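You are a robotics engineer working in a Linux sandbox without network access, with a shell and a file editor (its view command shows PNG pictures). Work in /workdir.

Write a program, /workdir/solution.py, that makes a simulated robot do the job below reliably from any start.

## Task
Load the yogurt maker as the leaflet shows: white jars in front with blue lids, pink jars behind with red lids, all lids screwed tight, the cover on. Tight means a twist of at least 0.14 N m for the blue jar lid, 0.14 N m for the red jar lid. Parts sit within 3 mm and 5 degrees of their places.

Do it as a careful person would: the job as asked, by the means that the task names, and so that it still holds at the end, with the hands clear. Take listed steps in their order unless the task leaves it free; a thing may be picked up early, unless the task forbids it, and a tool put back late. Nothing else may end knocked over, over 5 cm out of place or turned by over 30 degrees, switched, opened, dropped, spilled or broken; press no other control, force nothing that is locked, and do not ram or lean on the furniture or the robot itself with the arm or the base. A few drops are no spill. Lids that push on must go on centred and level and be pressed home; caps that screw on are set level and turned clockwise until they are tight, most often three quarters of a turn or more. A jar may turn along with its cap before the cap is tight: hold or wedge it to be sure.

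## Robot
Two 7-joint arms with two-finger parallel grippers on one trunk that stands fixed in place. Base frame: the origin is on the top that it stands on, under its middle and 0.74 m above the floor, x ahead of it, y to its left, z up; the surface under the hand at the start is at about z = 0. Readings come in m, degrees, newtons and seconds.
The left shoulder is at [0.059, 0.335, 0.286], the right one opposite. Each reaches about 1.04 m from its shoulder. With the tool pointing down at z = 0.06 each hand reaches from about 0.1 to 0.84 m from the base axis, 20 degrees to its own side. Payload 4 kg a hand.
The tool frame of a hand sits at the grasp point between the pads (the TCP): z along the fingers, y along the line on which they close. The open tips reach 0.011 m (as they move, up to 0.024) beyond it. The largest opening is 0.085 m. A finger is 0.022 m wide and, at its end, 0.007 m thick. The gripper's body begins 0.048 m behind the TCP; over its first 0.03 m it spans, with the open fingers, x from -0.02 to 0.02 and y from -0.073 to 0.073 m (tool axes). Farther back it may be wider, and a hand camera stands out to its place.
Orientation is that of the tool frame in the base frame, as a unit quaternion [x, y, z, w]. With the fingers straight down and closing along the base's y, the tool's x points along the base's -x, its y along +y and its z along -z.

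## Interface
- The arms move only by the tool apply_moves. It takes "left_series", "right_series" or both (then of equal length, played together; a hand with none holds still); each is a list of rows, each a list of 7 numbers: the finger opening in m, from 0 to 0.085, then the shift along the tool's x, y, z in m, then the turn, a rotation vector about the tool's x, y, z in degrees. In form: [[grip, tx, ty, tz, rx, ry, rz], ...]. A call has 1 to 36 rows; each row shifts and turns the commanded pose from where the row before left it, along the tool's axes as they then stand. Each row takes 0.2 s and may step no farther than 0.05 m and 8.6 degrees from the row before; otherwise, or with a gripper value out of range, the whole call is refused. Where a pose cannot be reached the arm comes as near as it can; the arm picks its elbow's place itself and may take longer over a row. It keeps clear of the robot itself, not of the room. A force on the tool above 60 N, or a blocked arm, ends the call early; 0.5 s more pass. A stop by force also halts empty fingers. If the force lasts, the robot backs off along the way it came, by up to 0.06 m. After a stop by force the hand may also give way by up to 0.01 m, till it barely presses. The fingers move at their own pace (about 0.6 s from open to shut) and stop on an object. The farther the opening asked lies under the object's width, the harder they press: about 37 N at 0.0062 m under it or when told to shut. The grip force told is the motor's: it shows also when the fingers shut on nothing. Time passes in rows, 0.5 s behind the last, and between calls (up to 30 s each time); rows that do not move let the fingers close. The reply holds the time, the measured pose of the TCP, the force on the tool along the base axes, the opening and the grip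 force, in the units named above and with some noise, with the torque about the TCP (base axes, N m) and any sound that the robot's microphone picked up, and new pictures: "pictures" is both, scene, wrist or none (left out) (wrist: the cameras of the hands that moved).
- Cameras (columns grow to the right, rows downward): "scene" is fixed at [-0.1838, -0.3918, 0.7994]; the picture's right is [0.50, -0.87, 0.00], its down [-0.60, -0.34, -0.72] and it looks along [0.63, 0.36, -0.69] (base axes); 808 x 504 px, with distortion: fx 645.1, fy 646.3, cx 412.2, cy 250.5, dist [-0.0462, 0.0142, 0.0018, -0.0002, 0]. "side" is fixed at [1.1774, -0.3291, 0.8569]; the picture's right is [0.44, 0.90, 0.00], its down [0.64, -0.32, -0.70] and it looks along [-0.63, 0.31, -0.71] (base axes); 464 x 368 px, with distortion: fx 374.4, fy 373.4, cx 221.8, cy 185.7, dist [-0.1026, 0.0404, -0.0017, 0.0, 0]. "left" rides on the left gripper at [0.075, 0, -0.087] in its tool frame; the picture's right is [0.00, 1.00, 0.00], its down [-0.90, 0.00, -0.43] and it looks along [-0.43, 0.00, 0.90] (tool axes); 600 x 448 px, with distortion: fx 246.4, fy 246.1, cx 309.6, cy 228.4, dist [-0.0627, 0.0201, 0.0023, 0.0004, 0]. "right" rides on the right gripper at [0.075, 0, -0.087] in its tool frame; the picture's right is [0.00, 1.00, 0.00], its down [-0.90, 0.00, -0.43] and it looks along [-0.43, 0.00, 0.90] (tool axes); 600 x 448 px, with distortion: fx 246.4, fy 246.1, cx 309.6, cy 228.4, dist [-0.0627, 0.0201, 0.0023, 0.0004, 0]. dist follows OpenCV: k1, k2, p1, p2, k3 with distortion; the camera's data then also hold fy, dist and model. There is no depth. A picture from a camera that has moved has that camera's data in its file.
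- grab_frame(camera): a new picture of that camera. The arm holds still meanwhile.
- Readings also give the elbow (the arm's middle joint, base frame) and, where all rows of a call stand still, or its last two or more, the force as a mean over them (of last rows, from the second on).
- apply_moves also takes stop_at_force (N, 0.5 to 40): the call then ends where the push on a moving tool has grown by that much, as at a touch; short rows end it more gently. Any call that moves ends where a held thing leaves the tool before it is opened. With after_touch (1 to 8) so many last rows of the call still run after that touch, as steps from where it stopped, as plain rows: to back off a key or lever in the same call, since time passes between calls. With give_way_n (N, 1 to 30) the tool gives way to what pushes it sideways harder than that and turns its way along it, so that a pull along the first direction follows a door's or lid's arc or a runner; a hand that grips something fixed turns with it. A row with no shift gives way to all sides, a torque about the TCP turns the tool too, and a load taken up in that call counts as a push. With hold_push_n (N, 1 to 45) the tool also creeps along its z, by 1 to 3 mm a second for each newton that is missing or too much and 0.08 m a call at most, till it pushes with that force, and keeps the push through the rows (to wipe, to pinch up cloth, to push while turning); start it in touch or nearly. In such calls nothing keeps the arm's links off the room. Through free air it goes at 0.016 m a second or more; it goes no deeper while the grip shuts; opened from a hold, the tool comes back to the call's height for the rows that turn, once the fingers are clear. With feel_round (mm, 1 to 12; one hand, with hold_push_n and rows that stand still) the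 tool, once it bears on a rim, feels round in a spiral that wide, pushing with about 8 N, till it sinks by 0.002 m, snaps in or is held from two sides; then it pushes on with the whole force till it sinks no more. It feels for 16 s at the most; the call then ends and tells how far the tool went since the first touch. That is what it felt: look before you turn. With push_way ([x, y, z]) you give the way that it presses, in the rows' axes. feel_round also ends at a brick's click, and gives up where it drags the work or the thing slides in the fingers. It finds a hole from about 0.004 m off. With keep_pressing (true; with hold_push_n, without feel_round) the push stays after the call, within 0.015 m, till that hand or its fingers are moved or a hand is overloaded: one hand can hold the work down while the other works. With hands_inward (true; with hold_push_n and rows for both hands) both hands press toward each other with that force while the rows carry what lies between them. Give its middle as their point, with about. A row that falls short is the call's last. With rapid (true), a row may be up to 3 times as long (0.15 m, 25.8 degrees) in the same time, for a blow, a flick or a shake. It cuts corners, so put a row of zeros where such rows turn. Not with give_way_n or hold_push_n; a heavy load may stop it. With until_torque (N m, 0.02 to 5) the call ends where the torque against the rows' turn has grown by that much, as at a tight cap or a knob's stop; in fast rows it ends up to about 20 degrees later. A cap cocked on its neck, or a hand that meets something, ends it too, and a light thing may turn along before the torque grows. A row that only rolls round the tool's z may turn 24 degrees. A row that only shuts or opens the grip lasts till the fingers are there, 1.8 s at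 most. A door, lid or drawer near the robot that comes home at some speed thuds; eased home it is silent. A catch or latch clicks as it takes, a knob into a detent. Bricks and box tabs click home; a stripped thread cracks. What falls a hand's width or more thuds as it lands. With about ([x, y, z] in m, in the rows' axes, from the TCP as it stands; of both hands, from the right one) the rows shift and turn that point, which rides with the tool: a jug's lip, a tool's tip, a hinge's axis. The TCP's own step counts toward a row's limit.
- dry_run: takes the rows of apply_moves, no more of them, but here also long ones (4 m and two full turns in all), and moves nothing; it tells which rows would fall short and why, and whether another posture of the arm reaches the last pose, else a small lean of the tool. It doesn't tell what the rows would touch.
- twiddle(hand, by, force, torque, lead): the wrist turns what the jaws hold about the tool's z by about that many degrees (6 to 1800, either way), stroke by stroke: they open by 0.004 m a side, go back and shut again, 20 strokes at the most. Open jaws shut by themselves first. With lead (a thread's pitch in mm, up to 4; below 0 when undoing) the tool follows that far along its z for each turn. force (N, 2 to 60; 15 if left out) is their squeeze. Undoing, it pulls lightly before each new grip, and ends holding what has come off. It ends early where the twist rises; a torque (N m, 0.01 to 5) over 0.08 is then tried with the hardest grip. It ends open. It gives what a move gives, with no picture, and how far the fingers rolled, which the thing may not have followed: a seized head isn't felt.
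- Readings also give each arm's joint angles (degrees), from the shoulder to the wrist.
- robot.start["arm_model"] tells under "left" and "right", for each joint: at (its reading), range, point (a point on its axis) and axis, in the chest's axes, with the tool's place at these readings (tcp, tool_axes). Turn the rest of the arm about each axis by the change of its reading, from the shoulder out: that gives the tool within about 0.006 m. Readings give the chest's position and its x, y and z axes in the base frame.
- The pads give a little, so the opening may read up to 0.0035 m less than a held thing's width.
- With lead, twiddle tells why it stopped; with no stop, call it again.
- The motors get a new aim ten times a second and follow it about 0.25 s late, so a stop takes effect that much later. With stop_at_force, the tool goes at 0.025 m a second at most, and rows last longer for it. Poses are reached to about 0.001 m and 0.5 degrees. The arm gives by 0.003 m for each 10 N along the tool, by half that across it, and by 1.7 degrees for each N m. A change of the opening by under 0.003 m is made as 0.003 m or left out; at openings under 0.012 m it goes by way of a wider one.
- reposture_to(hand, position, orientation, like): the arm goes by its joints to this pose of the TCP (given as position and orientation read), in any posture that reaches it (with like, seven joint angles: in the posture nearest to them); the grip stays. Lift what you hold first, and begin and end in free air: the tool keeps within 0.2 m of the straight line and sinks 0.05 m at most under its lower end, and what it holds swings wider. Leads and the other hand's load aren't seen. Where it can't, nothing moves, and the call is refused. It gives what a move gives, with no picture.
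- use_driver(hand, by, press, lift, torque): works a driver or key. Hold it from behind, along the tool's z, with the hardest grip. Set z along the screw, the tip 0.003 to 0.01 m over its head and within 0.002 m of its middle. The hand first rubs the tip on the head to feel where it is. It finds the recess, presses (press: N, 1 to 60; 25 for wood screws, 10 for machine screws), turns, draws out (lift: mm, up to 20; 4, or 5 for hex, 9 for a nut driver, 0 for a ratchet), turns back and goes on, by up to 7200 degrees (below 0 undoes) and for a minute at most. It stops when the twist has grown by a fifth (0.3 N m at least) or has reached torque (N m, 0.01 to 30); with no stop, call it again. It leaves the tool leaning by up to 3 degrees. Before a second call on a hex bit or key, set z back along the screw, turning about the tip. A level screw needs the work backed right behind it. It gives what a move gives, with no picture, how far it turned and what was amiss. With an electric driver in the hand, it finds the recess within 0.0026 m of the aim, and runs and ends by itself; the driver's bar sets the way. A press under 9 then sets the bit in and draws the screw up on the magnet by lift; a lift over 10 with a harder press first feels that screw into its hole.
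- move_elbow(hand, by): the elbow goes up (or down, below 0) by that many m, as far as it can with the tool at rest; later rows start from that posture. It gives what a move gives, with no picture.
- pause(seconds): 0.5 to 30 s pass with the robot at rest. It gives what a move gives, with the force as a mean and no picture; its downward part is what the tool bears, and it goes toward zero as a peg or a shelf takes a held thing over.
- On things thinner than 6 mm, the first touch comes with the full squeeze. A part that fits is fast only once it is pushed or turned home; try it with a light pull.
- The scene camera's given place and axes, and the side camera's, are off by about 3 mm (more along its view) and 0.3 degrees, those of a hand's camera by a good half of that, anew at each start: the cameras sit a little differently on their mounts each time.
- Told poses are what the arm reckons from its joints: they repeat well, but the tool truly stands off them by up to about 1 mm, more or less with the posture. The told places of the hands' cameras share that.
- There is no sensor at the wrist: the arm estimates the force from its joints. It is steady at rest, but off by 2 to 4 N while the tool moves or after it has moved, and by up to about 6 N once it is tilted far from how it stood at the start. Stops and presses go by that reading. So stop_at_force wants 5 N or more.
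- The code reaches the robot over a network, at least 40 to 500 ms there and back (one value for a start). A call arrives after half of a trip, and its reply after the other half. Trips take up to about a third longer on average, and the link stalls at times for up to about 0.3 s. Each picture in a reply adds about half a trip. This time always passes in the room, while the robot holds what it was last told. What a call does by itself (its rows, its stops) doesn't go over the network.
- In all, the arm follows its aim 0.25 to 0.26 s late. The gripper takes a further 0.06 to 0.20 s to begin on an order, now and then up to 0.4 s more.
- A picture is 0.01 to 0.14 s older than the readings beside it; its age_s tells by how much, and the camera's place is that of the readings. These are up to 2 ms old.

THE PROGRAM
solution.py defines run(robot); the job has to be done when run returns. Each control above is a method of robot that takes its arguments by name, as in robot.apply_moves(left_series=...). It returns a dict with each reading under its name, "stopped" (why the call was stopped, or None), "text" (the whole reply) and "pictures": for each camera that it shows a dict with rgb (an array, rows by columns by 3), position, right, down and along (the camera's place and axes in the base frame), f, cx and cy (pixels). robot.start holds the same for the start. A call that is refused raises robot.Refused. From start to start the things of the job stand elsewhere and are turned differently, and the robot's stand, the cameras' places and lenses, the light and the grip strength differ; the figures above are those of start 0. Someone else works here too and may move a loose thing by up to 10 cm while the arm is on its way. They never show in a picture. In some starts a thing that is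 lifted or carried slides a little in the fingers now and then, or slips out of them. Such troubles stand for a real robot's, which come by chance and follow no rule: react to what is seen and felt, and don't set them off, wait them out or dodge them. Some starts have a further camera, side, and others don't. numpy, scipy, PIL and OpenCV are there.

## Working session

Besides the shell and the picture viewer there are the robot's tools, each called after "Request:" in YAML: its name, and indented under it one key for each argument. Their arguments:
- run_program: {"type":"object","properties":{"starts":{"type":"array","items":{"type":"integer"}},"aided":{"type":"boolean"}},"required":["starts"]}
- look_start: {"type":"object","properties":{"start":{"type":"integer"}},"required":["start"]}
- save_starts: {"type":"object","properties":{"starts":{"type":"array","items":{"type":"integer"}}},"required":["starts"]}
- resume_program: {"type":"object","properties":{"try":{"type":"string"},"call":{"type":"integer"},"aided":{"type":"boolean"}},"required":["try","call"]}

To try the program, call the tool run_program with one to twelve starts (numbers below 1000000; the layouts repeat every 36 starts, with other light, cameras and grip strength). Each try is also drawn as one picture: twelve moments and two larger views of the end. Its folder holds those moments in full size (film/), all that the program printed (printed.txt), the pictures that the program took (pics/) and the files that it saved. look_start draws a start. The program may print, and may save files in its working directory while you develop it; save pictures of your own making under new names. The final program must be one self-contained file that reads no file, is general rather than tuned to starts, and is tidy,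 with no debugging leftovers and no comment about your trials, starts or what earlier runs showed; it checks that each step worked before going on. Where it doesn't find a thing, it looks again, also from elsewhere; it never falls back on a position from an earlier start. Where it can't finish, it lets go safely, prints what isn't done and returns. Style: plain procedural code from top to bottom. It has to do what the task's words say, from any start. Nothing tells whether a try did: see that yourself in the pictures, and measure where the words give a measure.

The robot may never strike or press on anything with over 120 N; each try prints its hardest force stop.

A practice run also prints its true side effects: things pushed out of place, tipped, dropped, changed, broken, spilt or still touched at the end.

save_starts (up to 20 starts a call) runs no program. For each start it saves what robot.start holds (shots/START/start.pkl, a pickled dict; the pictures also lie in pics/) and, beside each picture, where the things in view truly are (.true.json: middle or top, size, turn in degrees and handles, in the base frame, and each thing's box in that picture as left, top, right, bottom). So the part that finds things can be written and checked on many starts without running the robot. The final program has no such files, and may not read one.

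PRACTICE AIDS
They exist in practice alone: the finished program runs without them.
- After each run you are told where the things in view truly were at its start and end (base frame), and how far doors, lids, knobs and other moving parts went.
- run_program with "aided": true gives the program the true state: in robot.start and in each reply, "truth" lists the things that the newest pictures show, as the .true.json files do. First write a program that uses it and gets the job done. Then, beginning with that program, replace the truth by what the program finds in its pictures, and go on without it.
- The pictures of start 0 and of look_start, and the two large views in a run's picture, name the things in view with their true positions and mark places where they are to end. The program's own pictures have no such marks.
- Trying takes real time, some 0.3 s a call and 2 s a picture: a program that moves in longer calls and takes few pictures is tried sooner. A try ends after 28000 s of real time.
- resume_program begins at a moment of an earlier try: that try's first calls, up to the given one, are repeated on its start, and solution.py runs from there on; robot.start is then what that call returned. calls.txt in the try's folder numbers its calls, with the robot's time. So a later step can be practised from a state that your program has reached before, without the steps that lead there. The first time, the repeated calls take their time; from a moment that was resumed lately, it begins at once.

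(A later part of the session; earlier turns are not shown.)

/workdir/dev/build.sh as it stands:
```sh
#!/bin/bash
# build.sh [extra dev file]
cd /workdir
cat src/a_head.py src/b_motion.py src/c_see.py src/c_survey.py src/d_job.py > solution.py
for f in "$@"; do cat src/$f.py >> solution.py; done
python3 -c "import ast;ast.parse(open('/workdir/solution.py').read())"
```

```bash
cd /workdir; cat src/c_see.py src/c_survey.py
```

```text
# ---------------------------------------------------------------- pictures

def ramp(values, zero, one):
    return np.clip((values - zero) / (one - zero), 0, 1)


def colour_maps(rgb):
    """For each of COLOURS, how well each pixel matches it, and a tone that steps at its edges.

    Colours are judged against the green top, which takes out the light and the colour cast.
    """
    smooth = cv2.GaussianBlur(np.float32(rgb), (0, 0), 0.7)
    red, green, blue = cv2.split(np.log((smooth + 4) / (1 - 0.7 * smooth / 255)))
    warm, cool = red - green, blue - green
    top = (warm < 0) & (cool < -0.15) & (smooth[..., 1] > 50)
    warm, cool, light = (plane - (np.median(plane[top]) if top.mean() > 0.02 else usual)
                         for plane, usual in ((warm, -0.15), (cool, -0.38), (green, 5.4)))
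    not_wood = ramp(cool, -0.14, -0.04)
    pale = np.maximum(ramp(warm, 0.07, 0.13) * ramp(light, -0.5, -0.2), ramp(light, 0.5, 0.8))
    matches = [ramp(warm, 0.8, 1.1) * not_wood,
               ramp(cool - warm, 0.33, 0.53),
               ramp(warm, 0.3, 0.42) * ramp(warm, 1.15, 0.9) * ramp(cool, 0.02, 0.11),
               pale * ramp(warm, 0.46, 0.35) * not_wood,
               ramp(cool - warm, 0.06, 0.14) * ramp(light, 0.6, 0.35),
               ramp(light, 0.5, 0.2),
               ramp(np.hypot(warm, cool), 0.24, 0.16)]
    tones = [warm / 4, (cool - warm) / 2, warm, warm + light / 4, cool, -np.exp(light) / 6]
    return np.float32(matches), np.float32(tones)


def project(view, points):
    x, y, depth = np.moveaxis((points - view["position"]) @ view["axes"], -1, 0)
    x, y = (np.clip(value / np.maximum(depth, 1e-4), -2.5, 2.5) for value in (x, y))
    k1, k2, p1, p2, k3 = view["dist"]
    r2 = x * x + y * y
    scale = 1 + r2 * (k1 + r2 * (k2 + r2 * k3))
    return np.float32(np.stack([
        view["cx"] + view["f"] * (x * scale + 2 * p1 * x * y + p2 * (r2 + 2 * x * x)),
        view["cy"] + view["fy"] * (y * scale + 2 * p2 * x * y + p1 * (r2 + 2 * y * y))], -1))


def sample(plane, pixels):
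    return cv2.remap(plane, pixels, None, cv2.INTER_LINEAR)


def blank_out(mask, view, points):
    """Clear the mask where a convex body, given by its points, covers the picture."""
    hull = cv2.convexHull(np.int32(project(view, points)))
    cv2.fillConvexPoly(mask, hull, 0)
    cv2.polylines(mask, [hull], True, 0, 5)


def mount(view):
    """Put the camera where it was told to be, corrected by what is known of its mount."""
    told, error = view["told"], S["mount"][view["hand"]]
    axes = np.transpose([told["right"], told["down"], told["along"]])
    view["position"] = told["position"] + axes @ error[:3]
    view["axes"] = axes @ Rotation.from_rotvec(error[3:]).as_matrix()


def make_view(hand, picture):
    """A hand camera's picture with its colour maps and a mask of what the hand leaves free."""
    view = dict(picture, told=picture, hand=hand)
    view["matches"], view["tones"] = colour_maps(picture["rgb"])
    mount(view)
    view["free"] = np.pad(np.ones(np.subtract(view["rgb"].shape[:2], 8), np.float32), 4)
    position, axes = tool_frame(hand)
    for low, high in hand_boxes(S["reading"][hand + "_grip_width"])[:7]:
        blank_out(view["free"], view, position + box_edges(low, high, 0.01) @ axes.T)
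    return view


def look(hand):
    return make_view(hand, S["robot"].grab_frame(camera=hand)["pictures"][hand])


# ---------------------------------------------------------------- outlines

def edge_rows(points, outward, low, high, colour):
    """Rows of an outline: a point, its outward way, the foot and top of its wall, its colour."""
    rest = np.tile([low, high, COLOURS.index(colour)], (len(points), 1))
    return np.c_[points, np.broadcast_to(outward, np.shape(points)), rest]


def round_outline(radius, low, high, colour, middle=(0, 0)):
    outward = circle(1, 0, 40)[:, :2]
    return edge_rows(middle + radius * outward, outward, low, high, colour)


def box_outline(half, low, high, colour, count, sense=1):
    """The sides of a rectangle, with the colour inside it or, with sense -1, outside."""
    rows = []
    for outward in SIDES:
        along = np.abs(outward[::-1]) * half
        shares = np.linspace(-0.9, 0.9, max(4, int(count * along.sum() / half.max())))
        points = outward * half + np.outer(shares, along)
        rows.append(edge_rows(points, sense * outward, low, high, colour))
    return np.vstack(rows)


def outline(kind):
    """The edges by which a kind of thing is found."""
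    colour = kind.split()[0]
    if kind.endswith("lid"):
        return round_outline(0.0279, 0.005, GRIPS["lid"]["height"], colour)
    if kind.endswith("jar"):
        return round_outline(YOGURT_RADIUS, *YOGURT_Z, colour)
    if kind == "cover":
        return np.vstack([box_outline(HANDLE_HALF, COVER_HEIGHT, HANDLE_TOP, "blue", 14),
                          box_outline(COVER_HALF, 0, COVER_HEIGHT, "clear", 14)])
    if kind == "base":
        wells = [round_outline(WELL_RADIUS, DECK_Z, DECK_Z, "dark", middle)[::2]
                 for well, middle in enumerate(WELLS) if not in_well(well)]
        return np.vstack([box_outline(BASE_HALF, DECK_Z, RIM_Z, "blue", 30), *wells,
                          box_outline(BASE_HALF - RIM_WIDTH, DECK_Z, RIM_Z, "dark", 30, -1)])
    rows, ends = [], LEAFLET_LENGTH / 2 * np.array([-1, 1])
    for share in (0, 0.25, 0.5, 0.75, 1):
        y, z = LEAFLET_LEAN * share, LEAFLET_HEIGHT * share
        if share in (0, 1):
            points, outward = np.c_[np.linspace(*ends, 14)[1:-1], [y] * 12], [0, 4 * share - 2]
        else:
            points, outward = np.c_[np.repeat(ends, 4), [y] * 8], np.repeat([[-2, 0], [2, 0]], 4, 0)
        rows.append(edge_rows(points, outward, z, z, "white"))
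    return np.vstack(rows)


def free_mask(view, thing):
    """Where neither the hand nor another part may hide the thing in the picture."""
    mask = view["free"].copy()
    for other in S["things"]:
        apart = np.linalg.norm((other["place"] - thing["place"])[:2]) > 0.02
        if shape_of(other) in ("jar", "lid"):
            hides = apart or thing["kind"] == "base"
        else:
            hides = apart and other["kind"] == "base" and thing["place"][2] == 0
        if hides:
            blank_out(mask, view, to_world(other, body_points(shape_of(other))))
    return mask


def find_edges(view, mask, thing, reach):
    """Seek the edge across each free point of the thing's outline.

    Gives the points, how many pixels each edge moves as its point is shifted, and how many
    pixels away the edges were found (nan where there is none).
    """
    rows = outline(thing["kind"])
    points = to_world(thing, rows[:, :3] * [1, 1, 0])
    outward = (rows[:, 2:5] * [1, 1, 0]) @ spin(thing["yaw"]).T
    away = ((points - view["position"]) * outward).sum(1)
    points[:, 2] += np.where(away > 0, rows[:, 5], rows[:, 4])
    pixels = project(view, points)
    along, across = (project(view, points + 0.001 * way) - pixels
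                     for way in (np.cross(outward, [0, 0, 1]), outward))
    normals = along[:, ::-1] * [1, -1] / (np.linalg.norm(along, axis=1, keepdims=True) + 1e-9)
    scale = 1000 * (normals * across).sum(1)
    normals, scale = normals * np.sign(scale)[:, None], np.abs(scale)
    rates = outward * scale[:, None]
    rates[:, 2] = scale * away / (view["position"][2] - points[:, 2])

    steps = np.arange(-60, 61) / 2
    lines = np.float32(pixels[:, None] + steps[:, None] * normals[:, None])
    tones = np.array([sample(tone, lines) for tone in view["tones"]])
    tones = tones[rows[:, 6].astype(int), np.arange(len(rows))]
    free = cv2.erode(sample(mask, lines), np.ones((1, 7))) > 0.9
    drops = np.roll(tones, 3, 1) - np.roll(tones, -3, 1)
    near = free & (np.abs(steps) <= np.clip(reach * scale, 2.5, 27)[:, None])
    best = np.where(near, drops, -1).argmax(1)
    before, peak, after = np.take_along_axis(drops, best[:, None] + [-1, 0, 1], 1).T
    misses = steps[best] + (after - before) / (4 * np.maximum(2 * peak - before - after, 1e-6))
    misses[(peak < 0.05) | (peak < before) | (peak < after)] = np.nan
    seen = free[:, steps == 0].ravel()
    return points[seen], rates[seen], misses[seen]


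def robust_step(rates, misses, doubts):
    """The change that explains most of the misses; doubts tell how large its parts may be."""
    known = np.isfinite(misses)
    rates, misses = rates[known] * doubts, misses[known]
    step = np.zeros(len(doubts))
    for spread in (16, 8, 4, 2, 1.2, 0.8, 0.8):
        weighted = rates.T / (1 + ((misses - rates @ step) / spread) ** 2) ** 2
        step = np.linalg.solve(weighted @ rates + np.eye(len(doubts)), weighted @ misses)
    return step * doubts


def fit(views, thing, calibrate=False):
    """Move the thing a little, till its outline lies on the edges in the views.

    With calibrate, the camera's mount is corrected along with it. Gives the share of the free
    outline that lies on an edge, or nan if too little of it is free.
    """
    masks = [free_mask(view, thing) for view in views]
    doubts = np.r_[0.004, 0.004, 0, 0.03 * (shape_of(thing) in ("base", "cover")),
                   calibrate * np.repeat([0.002, 0.003], 3)]
    for reach in (0.01, 0.005, 0.003, 0.002):
        all_rates, misses = [], []
        for view, mask in zip(views, masks):
            mount(view)
            points, rates, missed = find_edges(view, mask, thing, reach)
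            all_rates.append(np.c_[rates, np.cross(points - thing["place"], rates)[:, 2],
                                   -rates @ view["axes"],
                                   -np.cross(points - view["position"], rates) @ view["axes"]])
            misses.append(missed)
        misses = np.concatenate(misses)
        step = robust_step(np.vstack(all_rates), misses, doubts)
        thing["place"] = thing["place"] + step[:3]
        thing["yaw"] += np.degrees(step[3])
        S["mount"][views[0]["hand"]] += step[4:]
    return np.mean(np.abs(misses) < 1.5) if len(misses) >= 14 else np.nan


def confirm(views, thing, share=0.45):
    """Whether the thing shows where it is thought to be; if so, its place is refined."""
    before = dict(thing)
    if fit(views, thing) > share and np.linalg.norm(thing["place"] - before["place"]) < 0.01:
        return True
    thing.update(before)
    return False


def is_upturned(view, lid):
    """Whether the lid lies open side up: then a dark ring shows between its middle and its rim."""
    rings = [circle(radius, GRIPS["lid"]["height"], 48) for radius in np.linspace(0.018, 0.027, 10)]
    pixels = project(view, to_world(lid, rings))
    shade = np.log(sample(np.float32(view["rgb"]).sum(2), pixels) + 20)
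    inside, outside = np.maximum.accumulate(shade), np.maximum.accumulate(shade[::-1])[::-1]
    return np.median((np.minimum(inside, outside) - shade).max(0)) > 0.14


# ---------------------------------------------------------------- searching the top

def layer(views, colour, z):
    """A map of how well the plane at this height matches the colour; close views count most."""
    points = np.dstack([*GRID, np.full(GRID[0].shape, z)])
    total, weight = 0, 0.05
    for view in views:
        pixels = project(view, points)
        distance = np.linalg.norm(points - view["position"], axis=2)
        seen = sample(view["free"], pixels) * (view["position"][2] - z) / distance ** 3
        total, weight = total + seen * sample(view["matches"][colour], pixels), weight + seen
    return np.float32(total / weight)


def votes(views, kind):
    """Maps of how well the outline fits at each place, and of the yaw at which it fits best."""
    rows = outline(kind)
    if kind == "base":
        rows = rows[rows[:, 6] == COLOURS.index("blue")]
    layers = {key: layer(views, int(key[1]), key[0]) for key in set(map(tuple, rows[:, 5:]))}
    yaws = np.arange(0, {"base": 180, "cover": 180, "leaflet": 360}.get(kind, 1), 3)
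    size = int(np.linalg.norm(rows[:, :2], axis=1).max() / CELL) + 6
    scores = np.zeros((len(yaws), *GRID[0].shape), np.float32)
    for score, turn in zip(scores, spin(yaws)[:, :2, :2]):
        for key, plane in layers.items():
            own = rows[(rows[:, 5:] == key).all(1)]
            kernel = np.zeros((2 * size + 1, 2 * size + 1), np.float32)
            for out, sign in ((-0.003, 1), (0.007, -1)):
                cells = (own[:, :2] + out * own[:, 2:4]) @ turn.T / CELL + size
                np.add.at(kernel, tuple(np.rint(cells).astype(int).T), sign / len(rows))
            score += cv2.filter2D(plane, -1, kernel, borderType=cv2.BORDER_REPLICATE)
    return scores.max(0), yaws[scores.argmax(0)]


def has_room(place):
    """Whether a thing can stand there: in front of the wall, and not where another one is."""
    nearest = min(distances(place + [0, 0, 0.01], row) for row in standing_prisms())
    return nearest > 0.015 and behind_leaflet(place) < LEAFLET_LEAN


def bare_places(views):
    """Places well in front of the wall that have nothing but the top's green round them."""
    bare = cv2.erode(layer(views, COLOURS.index("green"), 0), np.ones((27, 27)), borderValue=0)
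    places = np.dstack([*GRID, 0 * bare])[::13, ::13]
    return places[(bare[::13, ::13] > 0.5) & (behind_leaflet(places) < -0.1)]


def carry_along():
    """What is in the wells goes with the base."""
    for thing in S["things"]:
        if thing["well"] is not None:
            thing.update(resting_spot(thing["well"], thing["place"][2]))


def search(views):
    """Find all that isn't in a well. Gives the kinds of which some are missing."""
    S["things"] = [thing for thing in S["things"] if thing["well"] is not None]
    for kind, count in COUNTS.items():
        scores, yaws = votes(views, kind)
        while len(found(kind)) < count and scores.max() > (0.55 if kind == "leaflet" else 0.35):
            cell = np.unravel_index(scores.argmax(), scores.shape)
            place = np.array([GRID[0][cell], GRID[1][cell], 0])
            scores[np.hypot(GRID[0] - place[0], GRID[1] - place[1]) < 0.045] = 0
            thing = dict(kind=kind, place=place, yaw=float(yaws[cell]), well=None)
            if kind == "base":
                thing["yaw"] = S["base"]["yaw"] + wrap(thing["yaw"] - S["base"]["yaw"], 180)
            if kind == "leaflet" or ((kind == "base" or has_room(place))
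                                     and fit(views, thing) > 0.4):
                S["things"].append(thing)
        if kind == "base" and found(kind):
            S["base"] = found(kind)[0]
            carry_along()
    return [kind for kind, count in COUNTS.items() if len(found(kind)) < count]


def survey():
    """Look over the top from above till everything is found. Gives the views."""
    views = []
    for shift in SURVEY_SHIFTS:
        for hand in ("left", "right") if S["working"] == "left" else ("right", "left"):
            for pose in [*(SURVEY[hand] + np.array(shift)), PARK[hand]]:
                if travel(hand, pose):
                    views.append(look(hand))
        missing = search(views[-12:])
        if not missing:
            S["bare"] = bare_places(views[-12:])
            return views[-12:]
    raise Trouble("not found: " + ", ".join(missing))


def calibrate(hand):
    """Look down on the base from three sides, which shows how the camera sits on its mount."""
    use_hand(hand)
    shoulder = S["arms"][hand]["shoulder"]
    x, y, _ = S["base"]["place"] - shoulder
    swing = np.degrees(np.arctan2(y, x))
    spot = shoulder + spin(swing) @ [np.clip(np.hypot(x, y), 0.3, 0.62), 0, 0]
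    views = [look(hand) for turn, z in ((-100, 0.25), (0, 0.19), (100, 0.25))
             if travel(hand, np.r_[spot[:2], z, swing + turn, 0])]
    if len(views) > 1 and fit(views, S["base"], calibrate=True) > 0.6:
        return True
    S["mount"][hand] = np.zeros(6)
    return False


def read_wall(view, side):
    """Tells 1 if that long wall of the base has the lettering, -1 if the socket, else 0."""
    z, x = np.mgrid[0.004:0.046:0.001, -0.125:0.125:0.001]
    wall = np.dstack([-side * x, np.full_like(x, side * BASE_HALF[1]), z])
    pixels = project(view, to_world(S["base"], wall))
    shade = sample(np.float32(view["rgb"][..., 0]), pixels) + 4
    ink = 1 - shade / cv2.morphologyEx(shade, cv2.MORPH_CLOSE, np.ones((27, 27)))
    patches = [(abs(x - middle) < half) & (abs(z - height) < 0.003) for middle, half, height
               in ((-0.064, 0.045, 0.0095), (0.01, 0.015, 0.0095), (-0.073, 0.008, 0.029))]
    if sample(free_mask(view, S["base"]), pixels)[np.any(patches, 0)].mean() < 0.9:
        return 0
    letters, blank, socket = (ink[patch].mean() for patch in patches)
    return int(letters - blank > 0.08 and socket < 0.15) - int(socket > 0.35 and letters < 0.2)


def wall_poses(side, along, out):
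    """Poses in which the camera looks at a long wall of the base from above a spot before it."""
    turns = np.arange(0, 360, 45)
    outward = S["base"]["yaw"] + np.degrees(np.arctan2(side * out, along))
    poses = np.c_[np.zeros((len(turns), 3)), outward + turns, 10 - 35 * np.cos(np.radians(turns))]
    eye = to_world(S["base"], [along, side * (BASE_HALF[1] + out), 0.23])
    poses[:, :3] = eye - orientation(poses) @ CAMERA_PLACE
    return poses


def find_front():
    """Look at the base's free long wall, and set its yaw so that the front row is in front."""
    base = S["base"]
    side = np.sign((base["place"] - found("leaflet")[0]["place"]) @ spin(base["yaw"])[:, 1])
    for along, out in ((0, 0.19), (-0.1, 0.16), (0.1, 0.16), (0, 0.13), (-0.15, 0.12), (0.15, 0.12)):
        poses = wall_poses(side, along, out)
        for hand in (S["working"], OTHER[S["working"]]):
            costs = pose_costs(hand, poses, 0.085, obstacles(hand, ahead=True))
            if np.isfinite(costs.min()):
                use_hand(hand)
                marks = travel(hand, poses[costs.argmin()]) and read_wall(look(hand), side)
                if marks:
                    base["yaw"] += 180 * (marks == side)
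                    return True
    return False


def get_bearings():
    """Find the things, the cameras' mounts and the base's front."""
    for hand in HANDS:
        pose = pose_now(hand)
        if pose[2] < 0.33:
            pose[:2] += 0.08 * (S["arms"][hand]["shoulder"][:2] - pose[:2])
            straight(hand, at_height(pose, 0.33))
    for _ in range(3):
        views = survey()
        if calibrate("left") and calibrate("right") and find_front():
            for thing in S["things"]:
                confirm(views, thing)
            return
    raise Trouble("the base and its front can't be made out")
```

```bash
cd /workdir; cat src/log.py; cat dev/sum.sh; cat dev/showlog.py; cat dev/pic.py; ls runs | tail -12
```

```text
# ---- development log
import pickle as _pickle
import traceback as _tb
_run = run
_EV = []
_KINDS = {"yogurt maker base": "base", "white yogurt jar": "white jar", "pink yogurt jar": "pink jar",
          "blue jar lid": "blue lid", "red jar lid": "red lid", "clear cover": "cover", "yogurt maker leaflet": "leaflet"}


def _say(*a, loud=False):
    line = "[%d t%.0f] " % (len(S["robot"].log) - 1, S["reading"]["time"]) + " ".join(str(x) for x in a)
    _EV.append(line)
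    if loud:
        print(line[:160])


class _Spy:
    def __init__(self, robot):
        self._robot, self.log, self.start, self.Refused = robot, [], robot.start, robot.Refused
        self.truth = []
        self.keep("start", {}, robot.start)

    def keep(self, name, k, r):
        slim = {a: b for a, b in r.items() if a not in ("pictures", "arm_model")}
        slim["cams"] = {c: {a: b for a, b in p.items() if a != "rgb"} for c, p in (r.get("pictures") or {}).items()}
        if slim["cams"]:
            self.truth = r.get("truth") or []
        held = S.get("held")
        self.log.append(dict(name=name, args=k, reply=slim, held=held and dict(kind=held["thing"]["kind"], offset=held["offset"].copy(), axes=held["axes"].copy()),
                             things=[dict(t) for t in S.get("things", [])], mount={h: m.copy() for h, m in S.get("mount", {}).items()}))
        if r.get("stopped") and "as was asked" not in r["stopped"] and "it sank and" not in r["stopped"] and (held or "held thing left" not in r["stopped"]):
            _say("STOP", r["stopped"][:200], loud=True)
        for line in r.get("text", "").split("\n"):
            if name not in ("move_elbow", "start") and any(w in line for w in ("out of reach", "sound", "thud", "crack", "click", "clear of")):
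                _say("TEXT", line[:200], loud=True)

    def __getattr__(self, name):
        def call(**k):
            r = getattr(self._robot, name)(**k)
            self.keep(name, k, r)
            return r
        return call


def _err(thing):
    own = [t for t in S["robot"].truth if _KINDS.get(t["name"]) == thing["kind"]]
    if not own:
        return ""
    t = min(own, key=lambda t: np.linalg.norm(thing["place"][:2] - t["centre"][:2]))
    e = thing["place"] - np.r_[t["centre"][:2], t["foot_top_z"][0]]
    return "err %s" % np.round(e * 1e3, 1) + (" yaw %.1f" % wrap(thing["yaw"] - t["yaw"], 180 if thing["kind"] == "cover" else 360) if thing["kind"] in ("base", "cover") else "") + (" TILT %s" % t["tilt"] if t["tilt"] > 1 else "")


def _wrap(name, after):
    inner = globals()[name]

    def outer(*a, **k):
        r = inner(*a, **k)
        after(r, *a, **k)
        return r
    globals()[name] = outer


_last = {}
_wrap("fit", lambda r, views, thing, **k: _last.update(q=r, place=thing["place"]))
_wrap("confirm", lambda r, views, thing, *a: len(views) == 1 and _say("confirm", thing["kind"], r, "q%.2f" % _last["q"], np.round(_last["place"], 4), _err(thing), loud=not r))
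_wrap("neighbours_stay", lambda r, *a: r or _say("neighbour gone", loud=True))
_wrap("search", lambda r, views: _say("search", len(views), r, loud=bool(r) or S["working"] is not None))
_wrap("calibrate", lambda r, hand: _say("calibrate", hand, r, "q%.2f" % _last["q"], np.round(S["mount"][hand] * 1e3, 1), loud=not r))
_wrap("read_wall", lambda r, view, side: _say("wall", r, side, loud=not r))
_wrap("travel", lambda r, hand, goal: r or _say("no travel", hand, np.round(goal, 3), loud=True))
_wrap("pick", lambda r, hand, thing, heading, pitch, *a: _say("PICK", r, thing["kind"], hand, round(heading), pitch, S["reading"][hand + "_grip_width"], r and S["held"]["upturned"] and "UPTURNED" or "", loud=not r or S["held"]["upturned"]))
_wrap("put", lambda r, hand, thing, well: _say("PUT", r, thing["kind"], well, "off", np.round((thing["place"] - resting_spot(well, 0)["place"])[:2] * 1e3, 1), "yaw %.1f" % wrap(thing["yaw"] - S["base"]["yaw"], 180), loud=not r))
_wrap("lower", lambda r, hand, pose: S["held"] and _say("lower", r, "foot %.4f" % S["held"]["thing"]["place"][2], S["reading"][hand + "_grip_width"], S["reading"][hand + "_wrist_force"]))
_wrap("set_down", lambda r, spot, allowed: r or _say("not felt to rest", S["held"] and "foot %.4f" % S["held"]["thing"]["place"][2], loud=True))
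_wrap("play", lambda r, hand, rows, **k: "feel_round" in k and _say("FEEL", S["held"]["thing"]["kind"], "foot %.4f" % S["held"]["thing"]["place"][2], [l[-27:] for l in S["reading"]["text"].split("\n") if "first touch" in l], (S["reading"]["stopped"] or "")[28:90]))
_wrap("turn_over", lambda r, lid: _say("turned over", S["working"], np.round(lid["place"], 3), loud=True))
_wrap("run_down", lambda r, hand, middle: _say("run down to %.4f from %.4f" % r[::-1], loud=not 0.0042 < r[0] - r[1] < 0.0057))
_wrap("tighten", lambda r, hand, middle: _say("TIGHT %.2f" % r))
_wrap("touch_lid", lambda r, hand, middle, sweep: _last.update(touch=r))
_wrap("turn_lid", lambda r, hand, degrees, push: _say("turn", hand, degrees, push, "touch %.4f" % _last["touch"], "twist %.2f" % r, S["reading"][hand + "_wrist_force"], S["reading"][hand + "_grip_width"]))


def run(robot):
    S.clear()
    _EV.clear()
    spy = _Spy(robot)
    try:
        _run(spy)
    except Exception:
        print(_tb.format_exc()[-900:])
    finally:
        _pickle.dump(dict(log=spy.log, arm_model=robot.start.get("arm_model")), open("log.pkl", "wb"))
        open("events.txt", "w").write("\n".join(_EV) + "\n")
#!/bin/bash
# per run: lids (strokes, height, twist/n), feel events
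for r in "$@"; do echo -n "$(basename $r): "; awk '/ turn /{ if($6==16) n++; else {m++; s+=$10}} /run down to/{h=$6} /TIGHT/{printf "%d|%s|%.2f/%d ", n,substr(h,4),s/m,m; n=0;m=0;s=0} /FEEL/{f=f" "$4 ":" substr(($4=="cover")?$6:$7,4)} END{print " feel" f}' $r/events.txt; done
import sys,pickle,numpy as np
from scipy.spatial.transform import Rotation as Rot
L=pickle.load(open(sys.argv[1]+'/log.pkl','rb'))['log']
a,b=int(sys.argv[2]),int(sys.argv[3]); watch=sys.argv[4] if len(sys.argv)>4 else None
for i in range(a,min(b+1,len(L))):
    e=L[i]; r=e['reply']; k=e['args']
    h='left' if 'left_series' in k else 'right' if 'right_series' in k else k.get('hand') or k.get('camera')
    s=f"{i} {e['name'][:6]} {h}"
    if h and h+'_position' in r:
        R=Rot.from_quat(r[h+'_orientation']).as_matrix()
        rows=k.get(h+'_series',[[0]])
        s+=f" n{len(rows)} g{rows[0][0]} t{r['time']:.1f} p{np.round(r[h+'_position'],4).tolist()} h{np.degrees(np.arctan2(R[0,1],-R[1,1])):.1f} pi{np.degrees(np.arctan2(R[2,0],-R[2,2])):.1f} ro{np.degrees(np.arcsin(R[2,1])):.1f} F{r[h+'_wrist_force']} T{r[h+'_torque']} w{r[h+'_grip_width']} {({a:b for a,b in k.items() if 'series' not in a and a not in('position','orientation','like','hand')}) or ''} {(r['stopped'] or '')[:70]}"
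    if watch and r.get('truth') and r['cams']:
        s+=' '+str([(t['centre'],t['yaw'],t['tilt']) for t in r['truth'] if watch in t['name']])
    print(s)
import sys; sys.path.insert(0,'/workdir/dev')
from data import *
# pic.py cols scale crop|- run:call ...
cols,scale,crop=int(sys.argv[1]),float(sys.argv[2]),sys.argv[3]
ims=[]
for a in sys.argv[4:]:
    run,calls=a.split(':'); calls=[int(c) for c in calls.split(',')]
    for i,h,p,last,T,held in shots('/workdir/runs/'+run):
        if i in calls:
            im=p['rgb'][:,:,::-1]
            if crop!='-': x0,y0,x1,y1=map(int,crop.split(',')); im=im[y0:y1,x0:x1]
            im=cv2.resize(im,None,fx=scale,fy=scale,interpolation=cv2.INTER_CUBIC)
            cv2.putText(im,f'{run[4:]}:{i}',(4,14),0,.5,(0,255,255),1); ims.append(im)
while len(ims)%cols: ims.append(ims[0]*0)
cv2.imwrite('/workdir/dev/a.png',np.vstack([np.hstack(ims[i:i+cols]) for i in range(0,len(ims),cols)]))
024_start30
024_start32
024_start35
025_start12
026_start12
027_start1
027_start12
027_start14
027_start30
028_start12
029_start14
030_start12
```

```bash
cd /workdir; dev/build.sh log
```

```text
(no output)
```

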